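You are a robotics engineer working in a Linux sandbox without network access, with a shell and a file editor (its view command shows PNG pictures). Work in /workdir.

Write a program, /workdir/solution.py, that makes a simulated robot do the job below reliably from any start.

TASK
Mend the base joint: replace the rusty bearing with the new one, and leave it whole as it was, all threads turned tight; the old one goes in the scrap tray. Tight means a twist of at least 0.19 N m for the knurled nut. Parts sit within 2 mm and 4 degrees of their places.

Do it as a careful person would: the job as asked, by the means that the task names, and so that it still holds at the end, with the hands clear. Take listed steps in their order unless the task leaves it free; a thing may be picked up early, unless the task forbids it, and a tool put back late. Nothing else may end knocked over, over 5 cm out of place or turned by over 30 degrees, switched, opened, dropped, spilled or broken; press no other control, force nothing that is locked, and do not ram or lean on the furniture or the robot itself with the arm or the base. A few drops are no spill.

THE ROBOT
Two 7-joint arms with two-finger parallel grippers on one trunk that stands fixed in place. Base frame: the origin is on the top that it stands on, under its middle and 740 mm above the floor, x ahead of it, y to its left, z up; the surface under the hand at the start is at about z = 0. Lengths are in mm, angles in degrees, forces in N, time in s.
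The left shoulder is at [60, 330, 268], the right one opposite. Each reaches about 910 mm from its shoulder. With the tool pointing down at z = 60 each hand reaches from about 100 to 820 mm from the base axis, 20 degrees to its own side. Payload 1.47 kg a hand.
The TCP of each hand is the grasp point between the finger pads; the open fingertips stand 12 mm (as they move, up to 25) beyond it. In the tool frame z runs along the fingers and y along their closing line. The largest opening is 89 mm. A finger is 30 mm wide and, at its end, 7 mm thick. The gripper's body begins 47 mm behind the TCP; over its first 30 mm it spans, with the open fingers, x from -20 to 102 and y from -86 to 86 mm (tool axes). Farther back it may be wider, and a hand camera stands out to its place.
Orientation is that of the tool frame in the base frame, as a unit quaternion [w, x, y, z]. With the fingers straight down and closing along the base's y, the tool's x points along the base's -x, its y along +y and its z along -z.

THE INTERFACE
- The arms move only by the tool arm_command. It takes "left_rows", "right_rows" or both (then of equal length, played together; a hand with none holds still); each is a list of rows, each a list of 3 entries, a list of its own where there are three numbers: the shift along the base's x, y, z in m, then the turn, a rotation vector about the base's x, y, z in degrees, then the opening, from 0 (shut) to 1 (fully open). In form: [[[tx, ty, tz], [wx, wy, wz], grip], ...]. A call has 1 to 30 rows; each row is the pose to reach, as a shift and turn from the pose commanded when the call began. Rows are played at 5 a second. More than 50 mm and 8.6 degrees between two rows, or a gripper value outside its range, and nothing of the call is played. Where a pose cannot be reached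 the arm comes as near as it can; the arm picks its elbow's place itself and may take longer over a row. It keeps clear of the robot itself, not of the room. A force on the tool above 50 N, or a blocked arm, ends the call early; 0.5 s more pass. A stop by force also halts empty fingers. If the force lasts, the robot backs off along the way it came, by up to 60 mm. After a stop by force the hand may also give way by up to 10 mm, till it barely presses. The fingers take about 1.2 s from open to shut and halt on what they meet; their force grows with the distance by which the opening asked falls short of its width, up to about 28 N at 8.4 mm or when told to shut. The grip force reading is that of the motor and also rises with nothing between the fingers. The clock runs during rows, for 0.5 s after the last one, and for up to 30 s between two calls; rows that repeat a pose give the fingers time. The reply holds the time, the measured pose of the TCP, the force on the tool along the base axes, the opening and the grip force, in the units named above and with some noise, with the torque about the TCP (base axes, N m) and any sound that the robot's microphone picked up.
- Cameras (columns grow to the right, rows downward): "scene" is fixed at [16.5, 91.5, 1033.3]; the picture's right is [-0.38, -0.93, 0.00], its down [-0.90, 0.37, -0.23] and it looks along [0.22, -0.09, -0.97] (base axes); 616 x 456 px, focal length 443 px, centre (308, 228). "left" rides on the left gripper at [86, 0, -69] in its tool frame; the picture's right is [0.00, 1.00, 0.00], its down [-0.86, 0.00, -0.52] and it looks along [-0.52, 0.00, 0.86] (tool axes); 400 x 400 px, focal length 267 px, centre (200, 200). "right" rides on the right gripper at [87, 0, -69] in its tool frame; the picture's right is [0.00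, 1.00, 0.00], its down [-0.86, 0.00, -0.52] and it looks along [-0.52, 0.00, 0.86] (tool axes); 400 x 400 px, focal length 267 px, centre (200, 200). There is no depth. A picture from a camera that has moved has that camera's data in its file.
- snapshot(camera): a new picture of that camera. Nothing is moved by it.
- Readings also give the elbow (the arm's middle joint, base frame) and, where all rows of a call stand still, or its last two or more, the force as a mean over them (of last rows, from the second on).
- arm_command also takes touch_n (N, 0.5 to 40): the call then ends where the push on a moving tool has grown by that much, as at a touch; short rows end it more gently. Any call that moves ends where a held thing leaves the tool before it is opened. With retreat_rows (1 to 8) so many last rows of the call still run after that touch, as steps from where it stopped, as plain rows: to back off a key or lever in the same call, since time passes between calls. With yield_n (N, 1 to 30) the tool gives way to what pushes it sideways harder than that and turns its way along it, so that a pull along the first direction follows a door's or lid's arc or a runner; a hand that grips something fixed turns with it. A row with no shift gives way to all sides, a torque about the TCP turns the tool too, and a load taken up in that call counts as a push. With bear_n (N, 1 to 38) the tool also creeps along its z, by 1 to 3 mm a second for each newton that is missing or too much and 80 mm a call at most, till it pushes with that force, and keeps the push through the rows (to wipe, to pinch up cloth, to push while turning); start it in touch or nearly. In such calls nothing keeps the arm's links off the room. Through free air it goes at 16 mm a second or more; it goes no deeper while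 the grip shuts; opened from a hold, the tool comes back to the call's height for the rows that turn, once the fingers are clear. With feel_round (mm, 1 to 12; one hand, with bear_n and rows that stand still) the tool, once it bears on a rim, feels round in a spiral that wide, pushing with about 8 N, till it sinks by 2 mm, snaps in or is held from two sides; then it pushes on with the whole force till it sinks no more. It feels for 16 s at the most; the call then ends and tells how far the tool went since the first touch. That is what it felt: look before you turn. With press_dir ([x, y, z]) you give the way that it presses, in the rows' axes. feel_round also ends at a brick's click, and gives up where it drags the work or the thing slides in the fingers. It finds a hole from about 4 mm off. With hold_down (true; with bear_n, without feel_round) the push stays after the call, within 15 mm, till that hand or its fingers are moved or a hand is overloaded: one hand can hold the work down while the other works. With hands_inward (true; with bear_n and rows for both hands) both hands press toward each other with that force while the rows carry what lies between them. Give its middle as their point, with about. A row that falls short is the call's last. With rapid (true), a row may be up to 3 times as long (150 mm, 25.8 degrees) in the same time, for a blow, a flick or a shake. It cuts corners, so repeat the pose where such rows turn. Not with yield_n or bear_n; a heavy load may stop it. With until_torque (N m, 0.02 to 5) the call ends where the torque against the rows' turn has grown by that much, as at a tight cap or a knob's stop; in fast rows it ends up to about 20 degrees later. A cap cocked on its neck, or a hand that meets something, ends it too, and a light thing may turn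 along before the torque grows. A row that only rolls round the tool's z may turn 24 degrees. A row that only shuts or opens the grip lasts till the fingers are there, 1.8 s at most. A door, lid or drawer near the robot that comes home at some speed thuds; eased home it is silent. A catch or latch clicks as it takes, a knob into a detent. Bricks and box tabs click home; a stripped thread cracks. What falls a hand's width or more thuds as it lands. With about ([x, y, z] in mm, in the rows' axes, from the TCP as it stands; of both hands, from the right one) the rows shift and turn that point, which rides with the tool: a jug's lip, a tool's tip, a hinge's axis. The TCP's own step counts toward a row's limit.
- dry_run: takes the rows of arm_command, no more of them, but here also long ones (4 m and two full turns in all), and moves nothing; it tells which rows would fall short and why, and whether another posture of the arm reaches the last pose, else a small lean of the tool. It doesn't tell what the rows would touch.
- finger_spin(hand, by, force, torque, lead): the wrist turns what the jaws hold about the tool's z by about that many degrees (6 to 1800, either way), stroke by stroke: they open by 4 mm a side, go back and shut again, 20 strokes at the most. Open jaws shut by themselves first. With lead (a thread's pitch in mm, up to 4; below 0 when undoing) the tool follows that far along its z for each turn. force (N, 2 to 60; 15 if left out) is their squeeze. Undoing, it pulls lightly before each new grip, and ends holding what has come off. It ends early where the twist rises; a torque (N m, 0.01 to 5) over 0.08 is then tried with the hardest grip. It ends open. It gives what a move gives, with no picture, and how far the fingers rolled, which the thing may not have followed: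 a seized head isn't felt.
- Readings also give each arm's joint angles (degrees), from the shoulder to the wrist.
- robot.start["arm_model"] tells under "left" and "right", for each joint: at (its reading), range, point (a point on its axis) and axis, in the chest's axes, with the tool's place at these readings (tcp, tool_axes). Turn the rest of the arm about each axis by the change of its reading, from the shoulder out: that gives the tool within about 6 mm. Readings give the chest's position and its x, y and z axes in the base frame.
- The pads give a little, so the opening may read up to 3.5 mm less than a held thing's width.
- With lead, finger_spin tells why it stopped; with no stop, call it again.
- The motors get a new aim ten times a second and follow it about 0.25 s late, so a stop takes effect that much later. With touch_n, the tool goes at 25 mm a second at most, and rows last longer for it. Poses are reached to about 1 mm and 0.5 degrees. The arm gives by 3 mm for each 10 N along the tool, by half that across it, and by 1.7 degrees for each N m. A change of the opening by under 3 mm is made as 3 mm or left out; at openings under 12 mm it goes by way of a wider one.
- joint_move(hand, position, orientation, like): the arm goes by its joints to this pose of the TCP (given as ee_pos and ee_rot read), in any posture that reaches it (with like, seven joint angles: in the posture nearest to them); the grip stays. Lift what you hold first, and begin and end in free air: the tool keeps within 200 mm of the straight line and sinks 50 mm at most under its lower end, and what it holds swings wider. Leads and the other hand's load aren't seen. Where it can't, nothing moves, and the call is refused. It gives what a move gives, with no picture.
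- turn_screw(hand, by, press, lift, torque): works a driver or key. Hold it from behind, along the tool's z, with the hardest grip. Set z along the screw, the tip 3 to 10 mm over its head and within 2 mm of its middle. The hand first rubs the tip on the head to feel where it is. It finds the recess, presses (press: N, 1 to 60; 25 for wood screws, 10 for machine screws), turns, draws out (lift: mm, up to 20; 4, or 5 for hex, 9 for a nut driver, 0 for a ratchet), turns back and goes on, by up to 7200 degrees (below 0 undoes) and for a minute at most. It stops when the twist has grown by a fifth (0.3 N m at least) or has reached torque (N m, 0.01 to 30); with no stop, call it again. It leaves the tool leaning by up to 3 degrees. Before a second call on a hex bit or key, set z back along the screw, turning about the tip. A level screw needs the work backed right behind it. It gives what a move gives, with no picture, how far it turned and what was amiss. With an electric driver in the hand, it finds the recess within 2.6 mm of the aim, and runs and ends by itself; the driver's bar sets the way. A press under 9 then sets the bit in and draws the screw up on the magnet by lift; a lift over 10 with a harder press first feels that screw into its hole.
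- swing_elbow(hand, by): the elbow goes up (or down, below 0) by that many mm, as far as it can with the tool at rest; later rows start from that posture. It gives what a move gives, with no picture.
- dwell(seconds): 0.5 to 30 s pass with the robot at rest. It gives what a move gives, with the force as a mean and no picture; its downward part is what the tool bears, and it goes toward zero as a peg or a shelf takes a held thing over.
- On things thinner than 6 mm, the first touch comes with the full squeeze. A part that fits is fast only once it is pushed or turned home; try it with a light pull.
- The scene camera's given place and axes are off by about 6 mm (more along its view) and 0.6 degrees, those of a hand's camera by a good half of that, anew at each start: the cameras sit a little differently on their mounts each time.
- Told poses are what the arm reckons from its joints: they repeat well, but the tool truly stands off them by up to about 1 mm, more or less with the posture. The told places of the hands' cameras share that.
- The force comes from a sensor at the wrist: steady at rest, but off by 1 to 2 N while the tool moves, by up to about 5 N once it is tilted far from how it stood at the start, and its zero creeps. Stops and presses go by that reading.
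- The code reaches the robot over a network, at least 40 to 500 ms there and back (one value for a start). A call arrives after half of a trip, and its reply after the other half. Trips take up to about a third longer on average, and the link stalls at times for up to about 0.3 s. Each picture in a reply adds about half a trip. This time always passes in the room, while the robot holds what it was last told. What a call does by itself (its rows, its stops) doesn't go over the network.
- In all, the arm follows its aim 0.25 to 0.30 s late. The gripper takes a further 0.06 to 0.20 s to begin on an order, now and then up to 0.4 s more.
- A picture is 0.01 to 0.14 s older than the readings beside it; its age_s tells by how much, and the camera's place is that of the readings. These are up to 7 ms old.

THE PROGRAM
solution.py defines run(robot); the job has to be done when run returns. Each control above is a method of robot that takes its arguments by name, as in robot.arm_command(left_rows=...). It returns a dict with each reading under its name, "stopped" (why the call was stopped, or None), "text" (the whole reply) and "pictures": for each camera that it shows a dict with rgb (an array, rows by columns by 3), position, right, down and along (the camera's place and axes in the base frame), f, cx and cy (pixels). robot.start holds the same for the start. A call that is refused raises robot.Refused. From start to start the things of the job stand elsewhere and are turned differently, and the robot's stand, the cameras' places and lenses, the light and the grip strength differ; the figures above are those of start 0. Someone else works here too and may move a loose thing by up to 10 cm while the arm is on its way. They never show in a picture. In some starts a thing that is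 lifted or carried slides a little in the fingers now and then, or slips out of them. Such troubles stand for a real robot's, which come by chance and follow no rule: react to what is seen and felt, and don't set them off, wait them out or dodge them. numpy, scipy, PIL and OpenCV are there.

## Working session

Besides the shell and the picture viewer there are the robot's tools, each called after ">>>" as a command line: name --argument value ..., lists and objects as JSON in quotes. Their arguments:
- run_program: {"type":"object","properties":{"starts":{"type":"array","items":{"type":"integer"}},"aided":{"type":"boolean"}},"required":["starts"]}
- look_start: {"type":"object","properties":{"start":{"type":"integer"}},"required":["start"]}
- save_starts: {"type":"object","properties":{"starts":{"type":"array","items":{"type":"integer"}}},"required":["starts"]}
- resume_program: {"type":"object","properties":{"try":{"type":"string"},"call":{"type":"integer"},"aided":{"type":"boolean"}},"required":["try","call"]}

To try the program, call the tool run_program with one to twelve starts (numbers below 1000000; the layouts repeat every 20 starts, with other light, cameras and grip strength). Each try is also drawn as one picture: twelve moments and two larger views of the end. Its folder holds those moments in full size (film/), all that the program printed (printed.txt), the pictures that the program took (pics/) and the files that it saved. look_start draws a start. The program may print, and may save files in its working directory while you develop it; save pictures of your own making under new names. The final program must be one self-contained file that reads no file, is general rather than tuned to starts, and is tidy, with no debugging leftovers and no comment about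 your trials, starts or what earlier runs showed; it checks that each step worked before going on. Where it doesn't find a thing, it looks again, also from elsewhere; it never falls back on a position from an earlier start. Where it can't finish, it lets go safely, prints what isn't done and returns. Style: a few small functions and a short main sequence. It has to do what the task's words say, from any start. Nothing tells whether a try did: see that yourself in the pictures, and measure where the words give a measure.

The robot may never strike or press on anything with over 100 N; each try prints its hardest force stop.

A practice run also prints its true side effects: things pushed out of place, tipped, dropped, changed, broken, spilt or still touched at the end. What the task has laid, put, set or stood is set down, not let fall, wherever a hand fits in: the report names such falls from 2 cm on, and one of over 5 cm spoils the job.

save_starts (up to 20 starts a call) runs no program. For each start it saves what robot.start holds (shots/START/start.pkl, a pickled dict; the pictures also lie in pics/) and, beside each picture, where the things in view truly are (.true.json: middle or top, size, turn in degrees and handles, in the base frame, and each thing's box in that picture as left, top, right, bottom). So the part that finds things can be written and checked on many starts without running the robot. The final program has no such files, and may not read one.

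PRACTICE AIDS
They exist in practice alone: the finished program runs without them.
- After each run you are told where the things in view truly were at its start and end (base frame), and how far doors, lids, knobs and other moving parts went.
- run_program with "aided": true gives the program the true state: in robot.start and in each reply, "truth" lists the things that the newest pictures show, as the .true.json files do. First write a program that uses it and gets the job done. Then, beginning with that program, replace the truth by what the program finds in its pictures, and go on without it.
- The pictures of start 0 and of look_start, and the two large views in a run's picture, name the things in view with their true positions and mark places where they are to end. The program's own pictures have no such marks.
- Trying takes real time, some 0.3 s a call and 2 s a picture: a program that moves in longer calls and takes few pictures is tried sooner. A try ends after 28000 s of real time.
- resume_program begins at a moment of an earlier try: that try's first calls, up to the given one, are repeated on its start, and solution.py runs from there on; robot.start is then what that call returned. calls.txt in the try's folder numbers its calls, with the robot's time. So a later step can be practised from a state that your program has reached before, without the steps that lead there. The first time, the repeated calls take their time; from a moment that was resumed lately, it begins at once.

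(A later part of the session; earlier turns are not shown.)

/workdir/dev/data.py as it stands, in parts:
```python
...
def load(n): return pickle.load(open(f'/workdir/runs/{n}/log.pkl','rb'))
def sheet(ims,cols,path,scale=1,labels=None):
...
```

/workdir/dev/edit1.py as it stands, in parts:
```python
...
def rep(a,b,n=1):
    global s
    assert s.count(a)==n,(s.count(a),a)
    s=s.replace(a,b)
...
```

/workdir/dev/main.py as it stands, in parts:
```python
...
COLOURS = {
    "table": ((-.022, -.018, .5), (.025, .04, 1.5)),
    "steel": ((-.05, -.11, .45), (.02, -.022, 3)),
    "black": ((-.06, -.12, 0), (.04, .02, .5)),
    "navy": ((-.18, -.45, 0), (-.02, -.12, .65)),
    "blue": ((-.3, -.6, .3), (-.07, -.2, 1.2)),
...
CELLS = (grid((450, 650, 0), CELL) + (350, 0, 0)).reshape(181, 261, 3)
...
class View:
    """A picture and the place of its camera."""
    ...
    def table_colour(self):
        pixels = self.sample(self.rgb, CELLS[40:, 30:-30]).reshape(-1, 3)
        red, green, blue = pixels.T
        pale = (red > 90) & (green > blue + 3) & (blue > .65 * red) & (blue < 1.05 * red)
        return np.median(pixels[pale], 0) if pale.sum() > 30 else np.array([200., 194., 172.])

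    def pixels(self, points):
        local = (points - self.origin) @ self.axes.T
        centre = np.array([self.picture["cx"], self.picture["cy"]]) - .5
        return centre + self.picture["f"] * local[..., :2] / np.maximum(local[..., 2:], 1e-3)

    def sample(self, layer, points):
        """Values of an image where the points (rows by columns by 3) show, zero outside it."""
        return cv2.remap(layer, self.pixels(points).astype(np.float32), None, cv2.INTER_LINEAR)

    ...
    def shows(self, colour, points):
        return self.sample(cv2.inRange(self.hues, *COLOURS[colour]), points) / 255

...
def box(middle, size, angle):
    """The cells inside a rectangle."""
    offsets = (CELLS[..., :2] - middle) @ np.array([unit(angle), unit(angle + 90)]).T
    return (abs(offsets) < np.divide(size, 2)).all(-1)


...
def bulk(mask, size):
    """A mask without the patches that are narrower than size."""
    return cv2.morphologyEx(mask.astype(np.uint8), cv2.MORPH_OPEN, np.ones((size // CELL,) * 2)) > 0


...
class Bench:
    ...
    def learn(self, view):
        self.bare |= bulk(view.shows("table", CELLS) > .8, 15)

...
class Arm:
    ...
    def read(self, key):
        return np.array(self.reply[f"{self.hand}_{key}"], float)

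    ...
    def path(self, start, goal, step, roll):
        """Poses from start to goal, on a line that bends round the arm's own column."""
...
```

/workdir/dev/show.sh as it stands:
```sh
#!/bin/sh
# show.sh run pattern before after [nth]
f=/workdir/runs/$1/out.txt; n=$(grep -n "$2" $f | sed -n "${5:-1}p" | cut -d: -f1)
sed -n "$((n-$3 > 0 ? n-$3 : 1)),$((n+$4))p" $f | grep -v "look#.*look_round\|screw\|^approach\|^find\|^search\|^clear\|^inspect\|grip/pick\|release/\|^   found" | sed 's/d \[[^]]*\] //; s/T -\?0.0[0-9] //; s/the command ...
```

View /workdir/runs/026_start13/film.png

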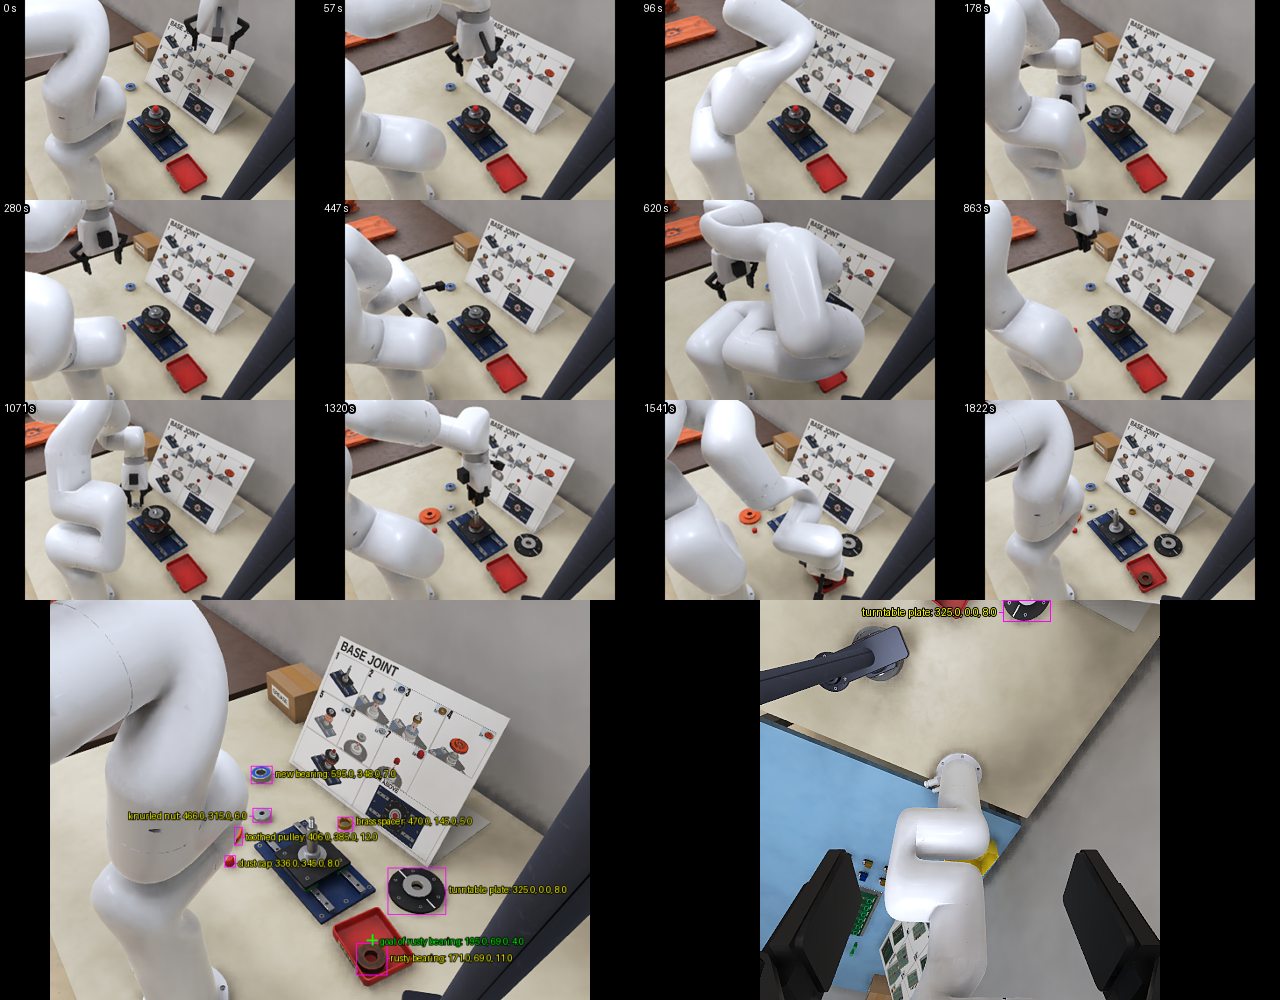

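```bash
cd /workdir/dev; cat t_bench.py; cat data.py | head -60; cat edit1.py
```

```text
import sys; sys.path.insert(0,'/workdir/dev')
from data import *
import main as m
def bench_of(L,n=None):
    b=m.Bench(); views=[]
    cal=[l for l in L if 'calibrate_arm' in l['tag']]
    mounts={l['hand']:l['mount'] for l in L}
    for l in L[:n]:
        if 'calibrate_arm' in l['tag'] or l['tag'].startswith('look_round/search'):
            v=m.View(l['pic'],mounts[l['hand']]); b.learn(v); views.append(v)
    b.joint=L[-1]['axis']; 
    tr={t['name']:t for l in L[:12] for t in l['truth'] if 'centre' in t}
    b.rails=tr['turntable plate']['yaw']; b.tray=m.find_tray(views)
    b.feet={p:np.r_[b.joint,p.seat] for p in (m.OLD,*m.STACK)}
    return b,views,tr
if __name__=='__main__':
    ims=[];lab=[]
    for n in sys.argv[1:]:
        L=load(n); b,views,tr=bench_of(L,20)
        h=b.heights(); room=b.room()
        im=np.zeros(h.shape+(3,),np.uint8); im[...]=(200,200,170); im[h>0]=(120,120,255); im[h>=300]=(255,80,80); im[room<0]//=2
        im[(room>108)&(room<114)]=(0,160,0)
        for k,t in tr.items():
            c=np.rint((np.array(t['centre'][:2])-m.CELLS[0,0,:2])/5).astype(int)
            if 'leaflet' in k or 'carton' in k or 'size' in t and t['size'][2]>60:
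                s=t['size']; pts=cv2.boxPoints(((t['centre'][0],t['centre'][1]),(s[0],s[1]),t['yaw']))
                cv2.polylines(im,[np.rint((pts-m.CELLS[0,0,:2])/5).astype(np.int32)[:,::-1]],True,(0,0,0))
        ims.append(im[::-1,::-1]); lab.append(n)
        print(n,[(k,t['centre'],t.get('size'),t['tilt']) for k,t in tr.items() if 'leaflet' in k or 'carton' in k])
    sheet(ims,3,'/tmp/a.png',2,lab)
import pickle,glob,os,numpy as np,cv2
def logs():
    out={}
    for d in sorted(glob.glob('/workdir/runs/*/log.pkl')):
        out[d.split('/')[-2]]=d
    return out
def load(n): return pickle.load(open(f'/workdir/runs/{n}/log.pkl','rb'))
def sheet(ims,cols,path,scale=1,labels=None):
    ims=[np.ascontiguousarray(i if i.ndim==3 else np.dstack([i]*3)).astype(np.uint8) for i in ims]
    if scale!=1: ims=[cv2.resize(i,None,fx=scale,fy=scale,interpolation=cv2.INTER_AREA if scale<1 else cv2.INTER_CUBIC) for i in ims]
    h=max(i.shape[0] for i in ims); w=max(i.shape[1] for i in ims)
    rows=-(-len(ims)//cols); S=np.zeros((rows*h,cols*w,3),np.uint8)
    for k,i in enumerate(ims):
        i=i.copy()
        if labels: cv2.putText(i,str(labels[k]),(3,12),0,.4,(0,0,0),3); cv2.putText(i,str(labels[k]),(3,12),0,.4,(255,255,0),1)
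        S[k//cols*h:k//cols*h+i.shape[0],k%cols*w:k%cols*w+i.shape[1]]=i
    cv2.imwrite(path,S[...,::-1])
s=open('main.py').read()
def rep(a,b,n=1):
    global s
    assert s.count(a)==n,(s.count(a),a)
    s=s.replace(a,b)
def block(start,end,new):
    global s
    i=s.index(start); j=s.index(end,i)
    s=s[:i]+new+s[j:]
```

```bash
cd /workdir; W=200 dev/show.sh 026_start18 "INJECT knurled nut thread_on" 1 390 | grep -v "swung\|dry no" | head -120
```

```text
   go 749 l thread_on/fit 7 -> False pos [212.4  80.3 154.7] yaw 59 lean 0 F [-0.2 -0.1 -0.3] open 34.8  
INJECT knurled nut thread_on/fit [211.8  80.  154.7] [0. 0. 0.]
Trying again: injected drop of knurled nut.
   pose knurled nut near [211.8  80.  115.5] 4 views -> None true [295.0, 80.0, 6.0] yaw -14.0 tilt 180 9s
   pose knurled nut near [300.  80.   0.] 4 views -> (([296.7,  79. ,  -0.2]), [0.0, 0.0, 1.0]) true [295.0, 80.0, 6.0] yaw -14.0 tilt 180 13s
   way 15 20 0 0 [-12.5   0.   26.8]
   go 815 l pick_up 6 -> True pos [298.7  77.9  84.6] yaw 15 lean 20 F [-0.3  0.1 -0.2] open 54.0  
   look#88 pick_up:knurled nut at [298.7  77.9  84.6] [295.0, 80.0, 6.0] yaw -14.0 tilt 180
   go 819 l pick_up 5 -> False pos [298.9  76.9  61.2] yaw 15 lean 20 F [0.  0.  0.9] open 54.0  
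Trying again: the fingers missed the knurled nut.
   pose knurled nut near [211.8  80.  115.5] 4 views -> None true [295.0, 80.0, 6.0] yaw -14.0 tilt 180 3s
   pose knurled nut near [-27.5 323.8   0. ] 2 views -> None true [295.0, 80.0, 6.0] yaw -14.0 tilt 180 7s
   pose knurled nut near [300.   77.5   0. ] 4 views -> (([297. ,  78.5,  14.1]), [-0.0, -0.0, -1.0]) true [295.0, 80.0, 6.0] yaw -14.0 tilt 180 14s
   way 90 -20 -180 82 [ 1.   0.  18.3]
   go 893 l pick_up 6 -> True pos [300.7  82.7  87. ] yaw 89 lean -20 F [-0.9  0.  -0.5] open 54.0  
   look#105 pick_up:knurled nut at [300.7  82.7  87. ] [295.0, 80.0, 6.0] yaw -14.0 tilt 180
   go 897 l pick_up 5 -> False pos [301.3  84.5  41.5] yaw 89 lean -20 F [-0.6 -0.1 -0.6] open 54.0  
Trying again: the fingers missed the knurled nut.
   pose knurled nut near [250. -15.  10.] 4 views -> None true [295.0, 80.0, 6.0] yaw -14.0 tilt 180 4s
   pose knurled nut near [171.  168.5  10. ] 4 views -> None true [295.0, 80.0, 6.0] yaw -14.0 tilt 180 5s
   pose knurled nut near [247.6 159.7  10. ] 4 views -> None true [295.0, 80.0, 6.0] yaw -14.0 tilt 180 10s
   pose knurled nut near [172.9 -10.   10. ] 4 views -> None true [295.0, 80.0, 6.0] yaw -14.0 tilt 180 7s
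   pose knurled nut near [211.8  80.  115.5] 4 views -> None true [295.0, 80.0, 6.0] yaw -14.0 tilt 180 6s
   pose knurled nut near [215.   57.5 110. ] 4 views -> None true [295.0, 80.0, 6.0] yaw -14.0 tilt 180 10s
   pose knurled nut near [213.8  83.8 110. ] 4 views -> None true [295.0, 80.0, 6.0] yaw -14.0 tilt 180 7s
   pose knurled nut near [249.4 161.1  10. ] 4 views -> None true [295.0, 80.0, 6.0] yaw -14.0 tilt 180 7s
   pose knurled nut near [172.5 163.3  10. ] 4 views -> None true [295.0, 80.0, 6.0] yaw -14.0 tilt 180 5s
   go 1102 l look_round/inspect/examine  -> True pos [170.   85.  220.1] yaw 120 lean 0 F [-0.7 -0.1 -0.5] open 88.8 ODD [-19.2 -88.9  49.8 146.5  54.1 109.5  61.6] 
   pose knurled nut near [197.5  75.  110. ] 4 views -> None true [295.0, 80.0, 6.0] yaw -14.0 tilt 180 8s
   go 1112 l over/look_round/inspect  -> True pos [169.9  85.4 300.8] yaw 120 lean 0 F [-0.1 -0.5 -0.6] open 88.8 ODD [-23.4 -80.5  40.8 134.7  45.1 114.3  61.3] 
   pose knurled nut near [300.  80.   0.] 4 views -> (([296.6,  79.4,  12.2]), [-0.0, -0.0, -1.0]) true [295.0, 80.0, 6.0] yaw -14.0 tilt 180 10s
   way 45 -20 -180 82 [ 1.   0.  18.3]
   go 1141 l pick_up 6 -> True pos [301.6  79.1  85. ] yaw 44 lean -20 F [-0.3 -0.4 -0.7] open 54.0 ODD [-58.  -54.9  88.2 133.4  59.2  87.6  -7.5] 
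   look#166 pick_up:knurled nut at [301.6  79.1  85. ] [295.0, 80.0, 6.0] yaw -14.0 tilt 180
   go 1142 l pick_up  -> True pos [301.4  79.2  84.8] yaw 44 lean -20 F [-0.4 -0.4 -0.5] open 54.0 ODD [-57.9 -54.9  88.2 133.5  59.2  87.6  -7.5] 
   go 1144 l pick_up 5 -> False pos [301.6  79.6  59.9] yaw 44 lean -20 F [-0.6 -0.6 -0.6] open 54.0 ODD [-59.8 -56.2  92.2 134.2  62.4  85.4  -8.9] 
Trying again: the fingers missed the knurled nut.
   pose knurled nut near [131.2 324.6   0. ] 4 views -> None true [295.0, 80.0, 6.0] yaw -14.0 tilt 180 10s
   pose knurled nut near [-28.6 325.    0. ] 2 views -> (([-11.9, 326. ,  16.9]), [-0.14, 0.6, 0.78]) true [295.0, 80.0, 6.0] yaw -14.0 tilt 180 5s
Trying again: the left hand cannot reach the place of the knurled nut.
   pose knurled nut near [-44.2 331.7   0. ] 1 views -> None true [295.0, 80.0, 6.0] yaw -14.0 tilt 180 2s
   pose knurled nut near [ 66.7 256.3   0. ] 3 views -> None true [295.0, 80.0, 6.0] yaw -14.0 tilt 180 8s
   pose knurled nut near [108.2 274.1   0. ] 4 views -> None true [295.0, 80.0, 6.0] yaw -14.0 tilt 180 11s
   pose knurled nut near [300.  80.   0.] 4 views -> (([296.8,  79.1,  -1.3]), [0.0, 0.0, 1.0]) true [295.0, 80.0, 6.0] yaw -14.0 tilt 180 11s
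   way -120 45 0 0 [-16.    0.   25.8]
   go 1293 l pick_up 6 -> True pos [304.2  80.5  83.5] yaw -121 lean 45 F [-1.3 -0.5 -0.5] open 54.0  
   look#203 pick_up:knurled nut at [304.2  80.5  83.5] [295.0, 80.0, 6.0] yaw -14.0 tilt 180
   go 1297 l pick_up 5 -> True pos [303.4  81.1  28.2] yaw -121 lean 45 F [-1.3 -0.4 -0.4] open 54.0  
   go 1300 l lift/pick_up 15 -> True pos [303.3  81.2  47.5] yaw -121 lean 45 F [-1.4 -0.5 -1.6] open 36.0  
set_down ['knurled nut', ([360, 130,   0])] t=1299.8
INJECT knurled nut over/approach/set_down [304.1  80.9 185. ] [ 29.3 -10.6   0. ]
Trying again: injected drop of knurled nut.
   pose knurled nut near [211.8  80.  115.5] 4 views -> None true [476.0, -123.0, 6.0] yaw 49.0 tilt 180 7s
   pose knurled nut near [ 477.5 -125.     0. ] 4 views -> (([ 477.6, -125.2,   12.2]), [-0.0, -0.0, -1.0]) true [476.0, -123.0, 6.0] yaw 49.0 tilt 180 11s
   way 0 -20 -180 82 [ 1.   0.  18.3]
   go 1367 r pick_up 6 -> True pos [ 482.4 -122.9   84.3] yaw 0 lean -20 F [ 0.2 -0.2  0.6] open 54.0  
   look#216 pick_up:knurled nut at [ 482.4 -122.9   84.3] [476.0, -123.0, 6.0] yaw 49.0 tilt 180
   go 1371 r pick_up 5 -> False pos [ 482.5 -122.2   31.4] yaw -0 lean -20 F [ 0.1 -0.4  0.4] open 54.0  
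Trying again: the fingers missed the knurled nut.
   pose knurled nut near [ 475.  -127.5    0. ] 4 views -> (([ 476. , -127.3,   12.3]), [-0.0, -0.0, -1.0]) true  9s
   way -30 -20 -180 82 [ 1.   0.  18.3]
   go 1414 r pick_up 6 -> True pos [ 481.5 -127.8   84.9] yaw -30 lean -20 F [ 0.  -0.6  0.5] open 53.7  
   look#225 pick_up:knurled nut at [ 481.5 -127.8   84.9] 
   go 1418 r pick_up 5 -> False pos [ 481.6 -127.3   44.7] yaw -30 lean -20 F [ 0.2 -0.6  0.3] open 53.7  
Trying again: the fingers missed the knurled nut.
   pose knurled nut near [474.2 -60.    0. ] 4 views -> None true  10s
   go 1463 l over/look_round/inspect  ->  (stopped in row 9 (left hand): the force on the tool passed its limit at 50 N ; ) pos [564.7 174.8 299.8] yaw 120 lean 0 F [-2.9  0.  -1.1] open 88.5  
Trying again:  (stopped in row 9 (left hand): the force on the tool passed its limit at 50 N ; ).
   pose knurled nut near [251.   -9.3  10. ] 4 views -> None true  5s
   pose knurled nut near [ 475.  -126.4    0. ] 4 views -> (([ 475.9, -127.1,   12.9]), [-0.0, -0.0, -1.0]) true  10s
   way 30 -20 -180 82 [ 1.   0.  18.3]
   go 1536 r pick_up 6 -> False pos [ 479.3 -122.2  146.5] yaw 30 lean -20 F [-0.7 -1.1  1.7] open 53.7  
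Trying again: something is in the way to the knurled nut.
   pose knurled nut near [174.5  -6.2  10. ] 4 views -> None true  5s
   pose knurled nut near [249.4 -11.7  10. ] 4 views -> None true  6s
   pose knurled nut near [226.7  76.7 110. ] 4 views -> None true  9s
   pose knurled nut near [473.3 -59.4   0. ] 4 views -> None true  13s
   pose knurled nut near [230.   92.5 110. ] 4 views -> None true  6s
   go 1698 l over/look_round/inspect  ->  (stopped in row 5 (left hand): the force on the tool passed its limit at 78 N ; ) pos [596.   69.2 300.1] yaw -120 lean 0 F [-14.2   5.1   1.3] T 0.16 open 88
Trying again:  (stopped in row 5 (left hand): the force on the tool passed its limit at 78 N ; ).
Trying again:  (stopped (left hand): the force on the tool passed its limit at 50 N ; ).
The joint is not mended: the knurled nut could not be put in its place.
   go 1702 l swing/untangle/untangle  -> True pos [588.3 100.3 401.6] yaw 93 lean 0 F [-2.7 -1.5 -0.7] T -0.19 open 88.8 ODD [  27.7   29.    -7.1   48.5    2.8  103.7 -117. ] 
```

```bash
cd /workdir/runs; for d in 02[0-6]_*; do f=$d/out.txt; [ -f $f ] || continue; grep -n "slipped out\|left the tool\|shifted in" $f | grep "Trying" | cut -d: -f1 | while read n; do prev=$(sed -n "1,${n}p" $f | grep "^   go" | tail -1 | cut -c1-75 | sed 's/the \(left\|right\) arm did not.*//'); nxt=$(sed -n "$n,\$p" $f | grep "look#.*yaw" | head -1 | sed 's/.*find:\(.*\) at \[[^]]*\]/\1/'); echo "$d $prev => $nxt"; done; done | cut -c1-200
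```

```text
023_start0    go 710 l lift/pick_up/_run_code 15 ->  => brass spacer [174.0, -79.0, 5.0] yaw -95.0 tilt 0
023_start14    go 264 l lift/take_off/_run_code 15 ->  => turntable plate [360.0, 27.0, 112.0] yaw -93.0 tilt 20
023_start7    go 559 r over/fit/_run_code  ->  => turntable plate [401.0, -309.0, 8.0] yaw -116.0 tilt 0
025_start1    go 319 l lift/take_off 15 ->  => rusty bearing [346.0, 120.0, 59.0] yaw -135.0 tilt 0
025_start1    go 484 l lift/pick_up 15 ->  => brass spacer [174.0, 91.0, 5.0] yaw -111.0 tilt 0
025_start8    go 227 l over/approach/set_down  ->  => knurled nut [586.0, 129.0, 18.0] yaw 160.0 tilt 82
025_start8    go 388 l over/approach/set_down  ->  => knurled nut [577.0, 268.0, 6.0] yaw 125.0 tilt 180
025_start8    go 434 l over/approach/set_down  ->  => knurled nut [507.0, 259.0, 6.0] yaw 127.0 tilt 180
025_start8    go 570 l over/scrap  ->  => rusty bearing [245.0, -209.0, 7.0] yaw -39.0 tilt 180
025_start8    go 1527 l lift/pick_up 15 -> True pos [462.5 247.5  45.7] d [-0.3  0.2]  =>    look#188 set_down/park/clear_hand:knurled nut at [465.5 245.4 129.9] [465.0, 244.0, 6.0] yaw 3.0 tilt 180
025_start8    go 1554 l lift/pick_up 15 -> True pos [464.  245.8  45.9] d [-0.7  0. ]  =>    look#193 fit:knurled nut at [345.6 121.1 185.3] [346.0, 120.0, 164.0] yaw -60.0 tilt 180
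025_start8    go 1582 l lift/pick_up 15 -> True pos [464.7 244.2  45.8] d [-0.1 -0.4]  =>    look#194 set_down/park/clear_hand:knurled nut at [465.  245.  130.1] [465.0, 244.0, 6.0] yaw -57.0 tilt 180
025_start8    go 1607 l lift/pick_up 15 -> True pos [466.7 245.   46. ] d [0.4 0.1] ya => 
026_start12    go 220 l unscrew/take_off 7 -> True pos [360.1 130.4 151.5] d [-0.7 -0.3 => knurled nut [360.0, 130.0, 126.0] yaw -83.0 tilt 0
026_start12    go 452 l lift/take_off 15 ->  => brass spacer [360.0, 130.0, 71.0] yaw -91.0 tilt 0
026_start13    go 656 l over/approach/set_down  ->  => dust cap [298.0, 360.0, 8.0] yaw -8.0 tilt 0
026_start13    go 861 l over/approach/set_down  -> the knurled nut slipped out of the f => knurled nut [347.0, 191.0, 126.0] yaw -131.0 tilt 0
026_start13    go 957 l over/approach/set_down  ->  => knurled nut [347.0, 191.0, 126.0] yaw -131.0 tilt 0
026_start15    go 261 l over/approach/set_down  ->  => knurled nut [382.0, 155.0, 126.0] yaw -133.0 tilt 0
026_start19    go 243 l over/approach/set_down  ->  => knurled nut [382.0, 155.0, 126.0] yaw -133.0 tilt 0
026_start2    go 248 l over/approach/set_down  ->  => knurled nut [347.0, 191.0, 126.0] yaw -131.0 tilt 0
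026_start2    go 301 l over/approach/set_down  ->  => knurled nut [347.0, 191.0, 126.0] yaw -131.0 tilt 0
026_start2    go 375 l lift/take_off 15 ->  => turntable plate [347.0, 192.0, 103.0] yaw -135.0 tilt 0
026_start2    go 596 l over/fit  ->  => toothed pulley [549.0, 340.0, 12.0] yaw -136.0 tilt 0
026_start2    go 779 l over/approach/set_down  ->  => knurled nut [347.0, 191.0, 126.0] yaw 178.0 tilt 0
026_start8    go 232 l over/approach/set_down  ->  => knurled nut [347.0, 120.0, 126.0] yaw 98.0 tilt 0
```

```bash
cd /workdir/dev; sed -i 's/bench_of(L,20)/bench_of(L,int(os.environ.get("N",20)))/' t_bench.py; N=9999 python t_bench.py 026_start13 026_start18 026_start19 && cp /tmp/a.png /tmp/b.png; N=14 python t_bench.py 026_start13 026_start18 026_start19 >/dev/null; python -c "
import cv2,numpy as np
cv2.imwrite('/tmp/a.png',np.vstack([cv2.imread('/tmp/a.png'),cv2.imread('/tmp/b.png')]))"
```

```text
026_start13 [('base joint leaflet', [588.0, 76.0, 133.0], [420.0, 193.0, 265.0], 0)]
026_start18 [('base joint leaflet', [456.0, 144.0, 133.0], [420.0, 193.0, 265.0], 0)]
026_start19 [('base joint leaflet', [595.0, 65.0, 133.0], [420.0, 193.0, 265.0], 0)]
```

View /tmp/a.png

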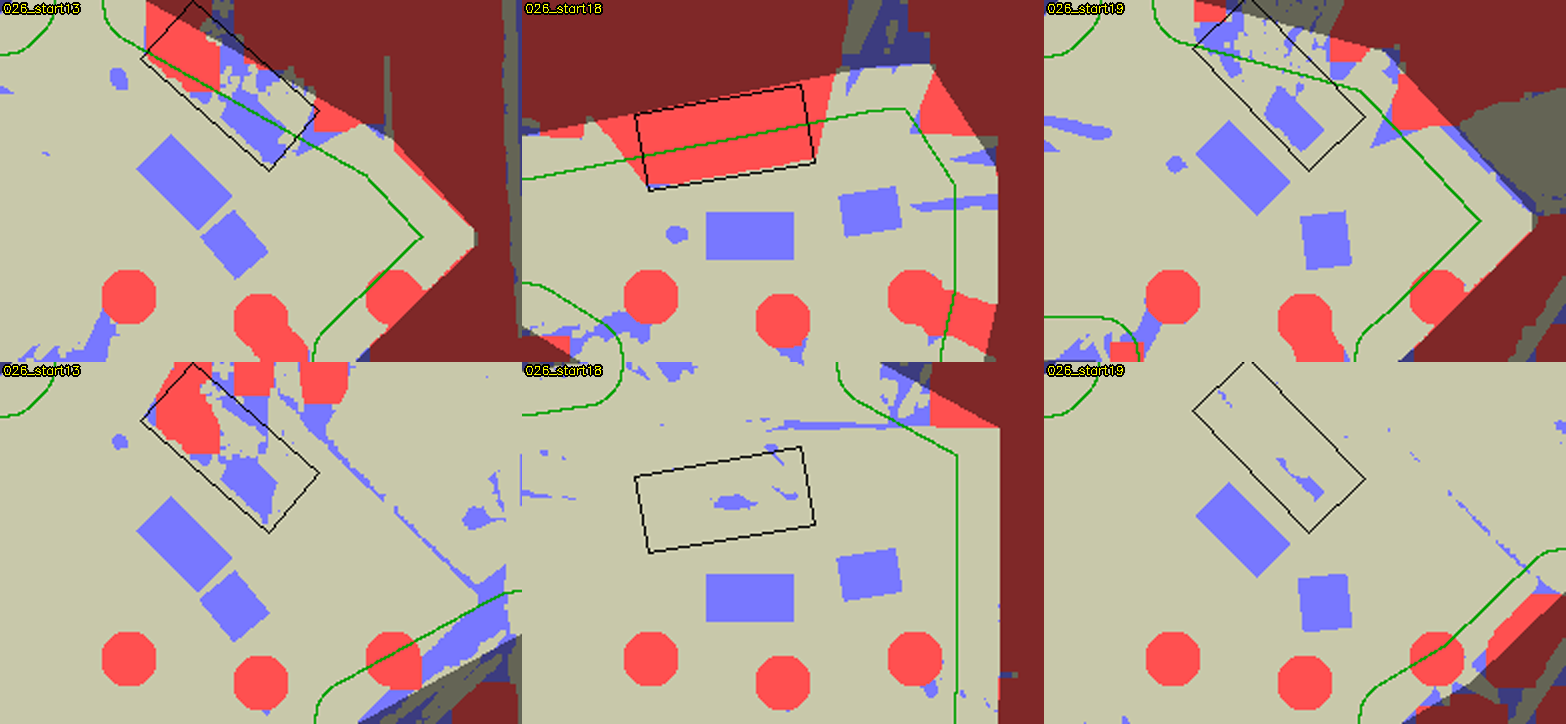

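```bash
cd /workdir/dev; cat > t_col.py <<'E'
import sys; sys.path.insert(0,'/workdir/dev')
from data import *
import main as m
np.set_printoptions(precision=0,suppress=True,linewidth=200)
for n in sys.argv[1:]:
    L=load(n)
    for hand in ('left','right'):
        C=np.array([m.View(l['pic']).table_colour() for l in L if l['hand']==hand])
        if not len(C): continue
        gb=(C[:,1]-C[:,2])/C.sum(1); 
        print(n,hand,len(C),'first6',[tuple(c.astype(int).tolist()) for c in C[:6]],'| gb pct',np.round(np.percentile(gb*1000,[0,5,25,50,75,100])),'bright',np.round(np.percentile(C.mean(1),[0,5,50,100])))
E
python t_col.py 026_start13 026_start18 026_start19 026_start11 026_start8
```

```text
026_start13 left 252 first6 [(190, 183, 163), (201, 195, 177), (211, 206, 188), (210, 206, 188), (207, 202, 186), (224, 218, 199)] | gb pct [25. 28. 29. 33. 35. 42.] bright [153. 165. 184. 214.]
026_start13 right 10 first6 [(187, 182, 168), (181, 175, 155), (200, 194, 174), (200, 194, 174), (175, 168, 146), (189, 185, 170)] | gb pct [25. 26. 30. 35. 42. 45.] bright [135. 142. 175. 196.]
026_start18 left 232 first6 [(215, 213, 189), (204, 202, 180), (215, 212, 184), (178, 174, 149), (193, 190, 168), (202, 199, 175)] | gb pct [19. 29. 38. 43. 46. 50.] bright [149. 172. 191. 215.]
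026_start18 right 50 first6 [(182, 173, 148), (184, 173, 146), (184, 173, 148), (166, 155, 131), (170, 159, 134), (178, 169, 146)] | gb pct [35. 36. 47. 51. 52. 55.] bright [151. 156. 168. 187.]
026_start19 left 196 first6 [(205, 196, 175), (209, 200, 176), (187, 180, 161), (199, 193, 175), (202, 195, 177), (195, 188, 166)] | gb pct [12. 28. 33. 38. 42. 48.] bright [156. 166. 184. 214.]
026_start19 right 30 first6 [(226, 220, 201), (179, 172, 153), (214, 207, 185), (200, 193, 172), (159, 150, 133), (206, 201, 185)] | gb pct [27. 28. 38. 40. 48. 51.] bright [122. 126. 168. 216.]
026_start11 left 132 first6 [(182, 175, 150), (177, 172, 147), (173, 167, 143), (166, 161, 137), (188, 182, 157), (194, 188, 164)] | gb pct [16. 38. 45. 47. 50. 55.] bright [125. 153. 170. 195.]
026_start11 right 111 first6 [(197, 193, 165), (201, 197, 167), (194, 191, 162), (200, 194, 166), (188, 182, 153), (186, 182, 155)] | gb pct [37. 42. 46. 50. 52. 55.] bright [162. 168. 192. 212.]
026_start8 left 165 first6 [(198, 201, 186), (209, 213, 196), (180, 182, 167), (188, 188, 169), (175, 178, 164), (186, 188, 174)] | gb pct [21. 24. 27. 30. 33. 38.] bright [157. 164. 188. 215.]
026_start8 right 22 first6 [(184, 184, 167), (174, 170, 146), (201, 199, 175), (192, 190, 166), (173, 168, 143), (198, 196, 174)] | gb pct [30. 31. 40. 44. 49. 52.] bright [134. 140. 162. 193.]
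```

```bash
cd /workdir/dev; cat > t_mask.py <<'E'
import sys; sys.path.insert(0,'/workdir/dev')
from data import *
import main as m
ims=[];lab=[]
for n in sys.argv[1:]:
    L=load(n); mounts={l['hand']:l['mount'] for l in L}
    tr={t['name']:t for l in L[:12] for t in l['truth'] if 'centre' in t}['base joint leaflet']
    leaf=m.box(tr['centre'][:2],np.array(tr['size'][:2])-30,tr['yaw'])
    S=[]
    for k,l in enumerate(L):
        if 'calibrate_arm' in l['tag'] or l['tag'].startswith('look_round/search'):
            v=m.View(l['pic'],mounts[l['hand']]); b=m.bulk(v.shows('table',m.CELLS)>.8,15)
            S.append(((b&leaf).sum(),k,v))
    S.sort(key=lambda s:-s[0])
    for c,k,v in S[:3]:
        im=v.picture['rgb'].copy(); mask=cv2.inRange(v.hues,*m.COLOURS['table'])>0
        im2=im.copy(); im2[mask]=im2[mask]*[.5,1,.5]
        ims+= [im,im2]; lab+=[f'{n} {k} {c}',str(v.table_colour())]
sheet(ims,6,'/tmp/a.png',.65,lab)
E
python t_mask.py 026_start13 026_start18 026_start19 026_start11
```

```text
(no output)
```

View /tmp/a.png

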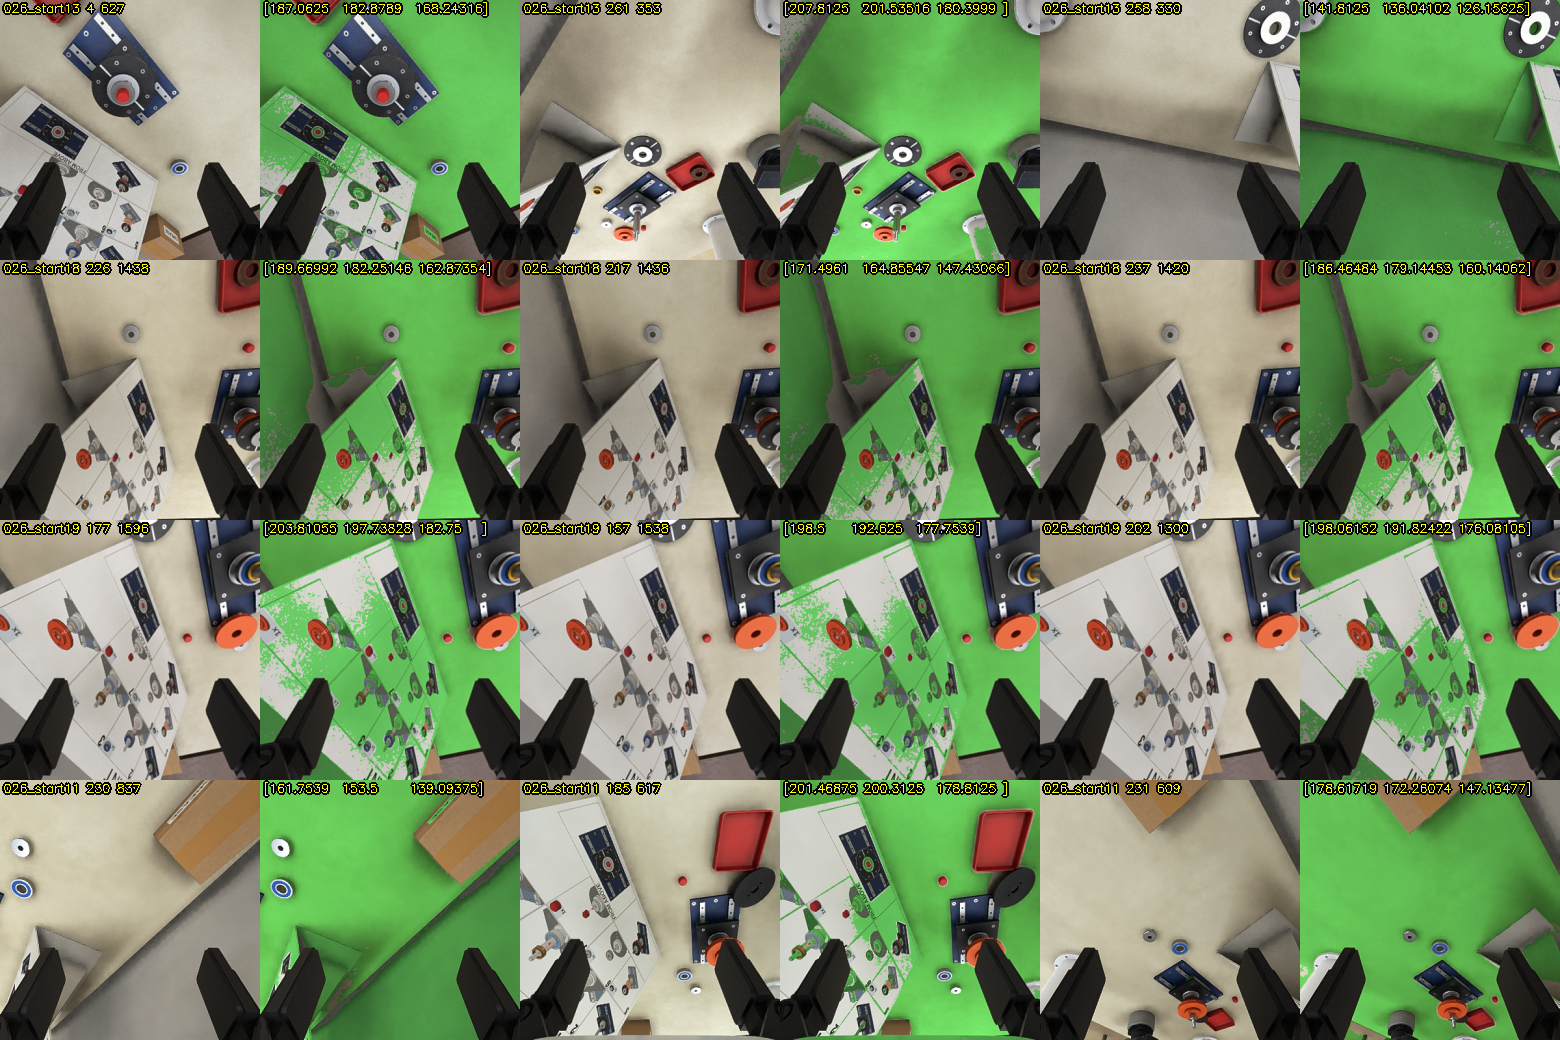

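```bash
cd /workdir/dev; cat > t_mask2.py <<'E'
import sys; sys.path.insert(0,'/workdir/dev')
from data import *
import main as m
def bare(v,thr=1.6,tol=.01):
    soft=cv2.GaussianBlur(v.rgb,(0,0),1.2)
    slope=np.linalg.norm(np.gradient(soft,axis=(0,1)),axis=0).max(-1)
    smooth=(slope<thr)&(cv2.inRange(v.hues,(-.03,-.05,.45),(.03,.05,1.6))>0)
    smooth=cv2.erode(smooth.astype(np.uint8),np.ones((3,3)))
    _,labels=cv2.connectedComponents(smooth,connectivity=4)
    area=np.bincount(labels.ravel()); yellow=np.bincount(labels.ravel(),v.hues[...,1].ravel())/area
    area[0]=0
    if not (area>3000).any(): return smooth*0>0,smooth,slope
    keep=(area>300)&(yellow>yellow[area>3000].max()-tol)
    return cv2.dilate(keep[labels].astype(np.uint8),np.ones((5,5)))>0,smooth,slope
if __name__=='__main__':
  ims=[];lab=[]
  for n,ks in (('026_start13',(4,261,258)),('026_start18',(226,217,237)),('026_start19',(177,157,202)),('026_start11',(230,185,231))):
    L=load(n); mounts={l['hand']:l['mount'] for l in L}
    for k in ks:
        l=L[k]; v=m.View(l['pic'],mounts[l['hand']]); mask,sm,sl=bare(v)
        im2=v.picture['rgb'].copy(); im2[sm>0]=im2[sm>0]*[1,.6,1]; im2[mask]=v.picture['rgb'][mask]*[.5,1,.5]
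        ims+= [np.clip(sl*50,0,255),im2]; lab+=[f'{n} {k}',np.median(sl)]
  sheet(ims,6,'/tmp/a.png',.65,lab)
E
python t_mask2.py
```

```text
(no output)
```

View /tmp/a.png

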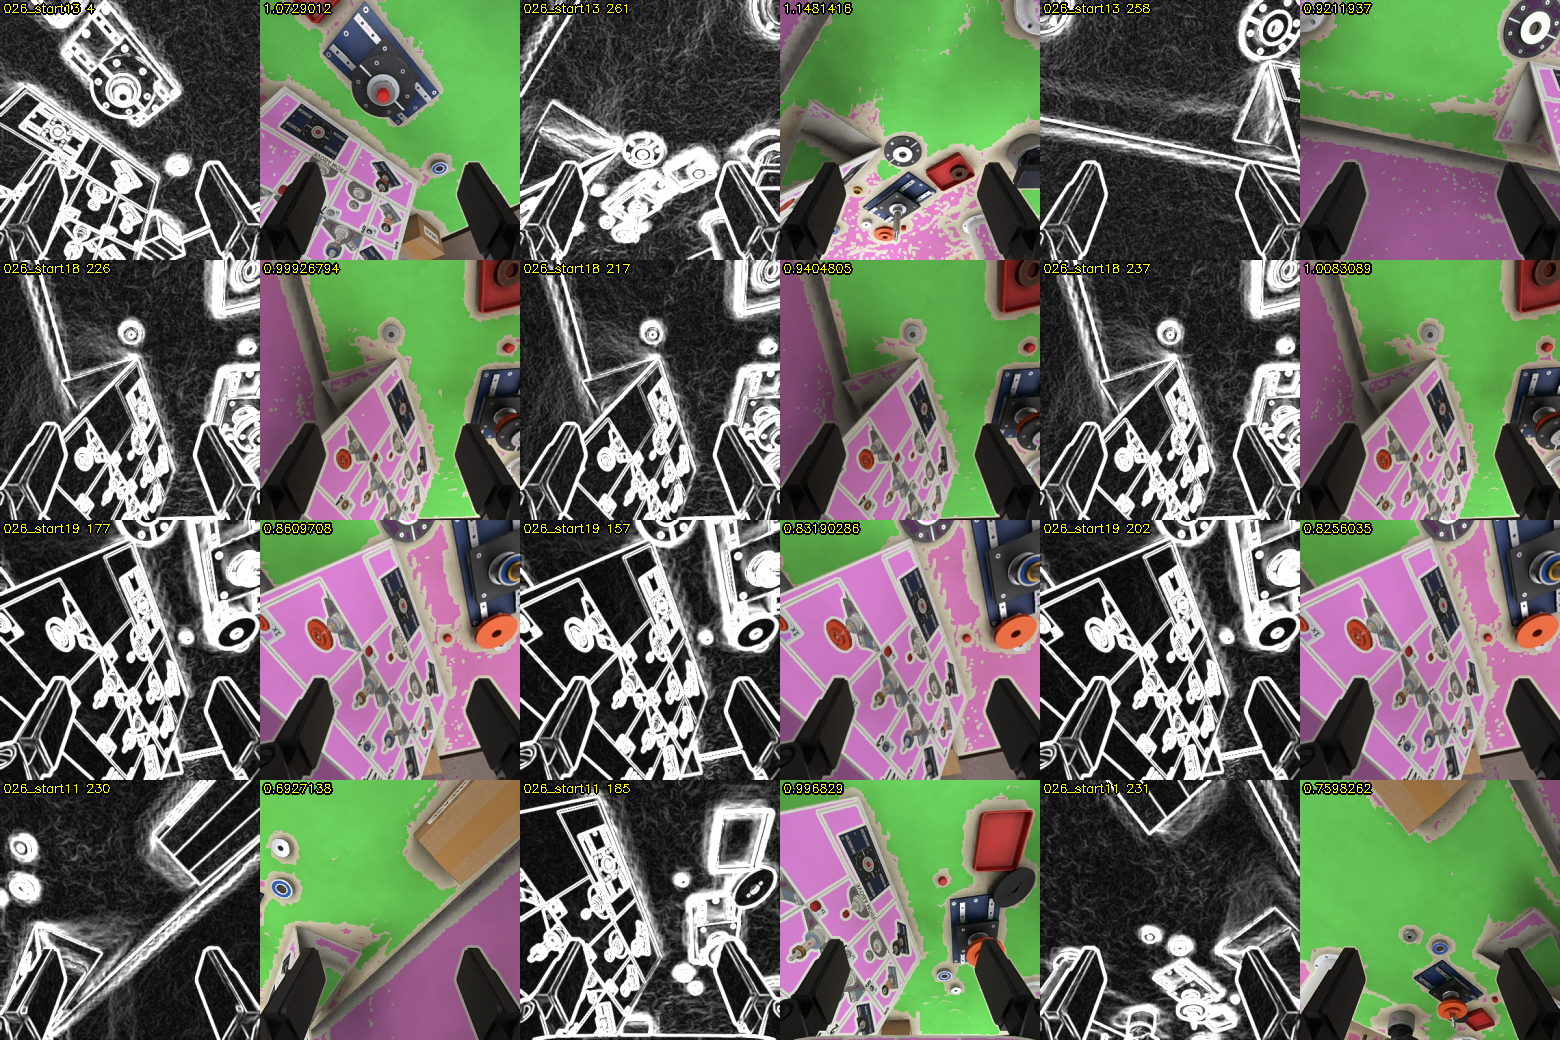

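```bash
cd /workdir/dev; cp main.py main_v3.py; python - <<'E'
exec(open('edit1.py').read())
rep('''    def pixels(self, points):
''','''    def bare_table(self):
        """The smooth, pale regions of the picture that are about as yellow as the yellowest; walls and paper are greyer."""
        slope = np.linalg.norm(np.gradient(cv2.GaussianBlur(self.rgb, (0, 0), 1.2), axis=(0, 1)), axis=0).max(-1)
        smooth = cv2.inRange(self.hues, *COLOURS["pale"]) * (slope < 2.3)
        _, labels = cv2.connectedComponents(cv2.erode(smooth, np.ones((3, 3))), connectivity=4)
        areas = np.bincount(labels.ravel())
        yellow = np.bincount(labels.ravel(), self.hues[..., 1].ravel()) / areas
        areas[0] = 0
        table = (areas > 600) & (yellow > yellow[areas > 3000].max(initial=-.008) - .01)
        return cv2.dilate(table[labels].astype(np.uint8), np.ones((5, 5)))

    def pixels(self, points):
''')
rep('''    "steel": (''','''    "pale": ((-.03, -.05, .45), (.03, .05, 1.6)),
    "steel": (''')
rep('''bulk(view.shows("table", CELLS) > .8, 15)''','''view.sample(view.bare_table(), CELLS) > 0''')
open('main.py','w').write(s)
E
sed -i "s/sheet(ims,3,'\/tmp\/a.png',2,lab)/sheet(ims,6,'\/tmp\/a.png',1,lab)/; s/^        print(n,/        0 and print(n,/" t_bench.py
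R="026_start13 026_start18 026_start19 026_start11 026_start8 026_start2 026_start12 026_start15 026_start16 026_start17 025_start1 025_start10 025_start14 025_start3 025_start6 023_start0 023_start4 023_start7"
N=9999 python t_bench.py $R && cp /tmp/a.png /tmp/b.png; N=12 python t_bench.py $R; python -c "
import cv2,numpy as np
cv2.imwrite('/tmp/a.png',np.vstack([cv2.imread('/tmp/a.png'),cv2.imread('/tmp/b.png')]))"
```

```text
(no output)
```

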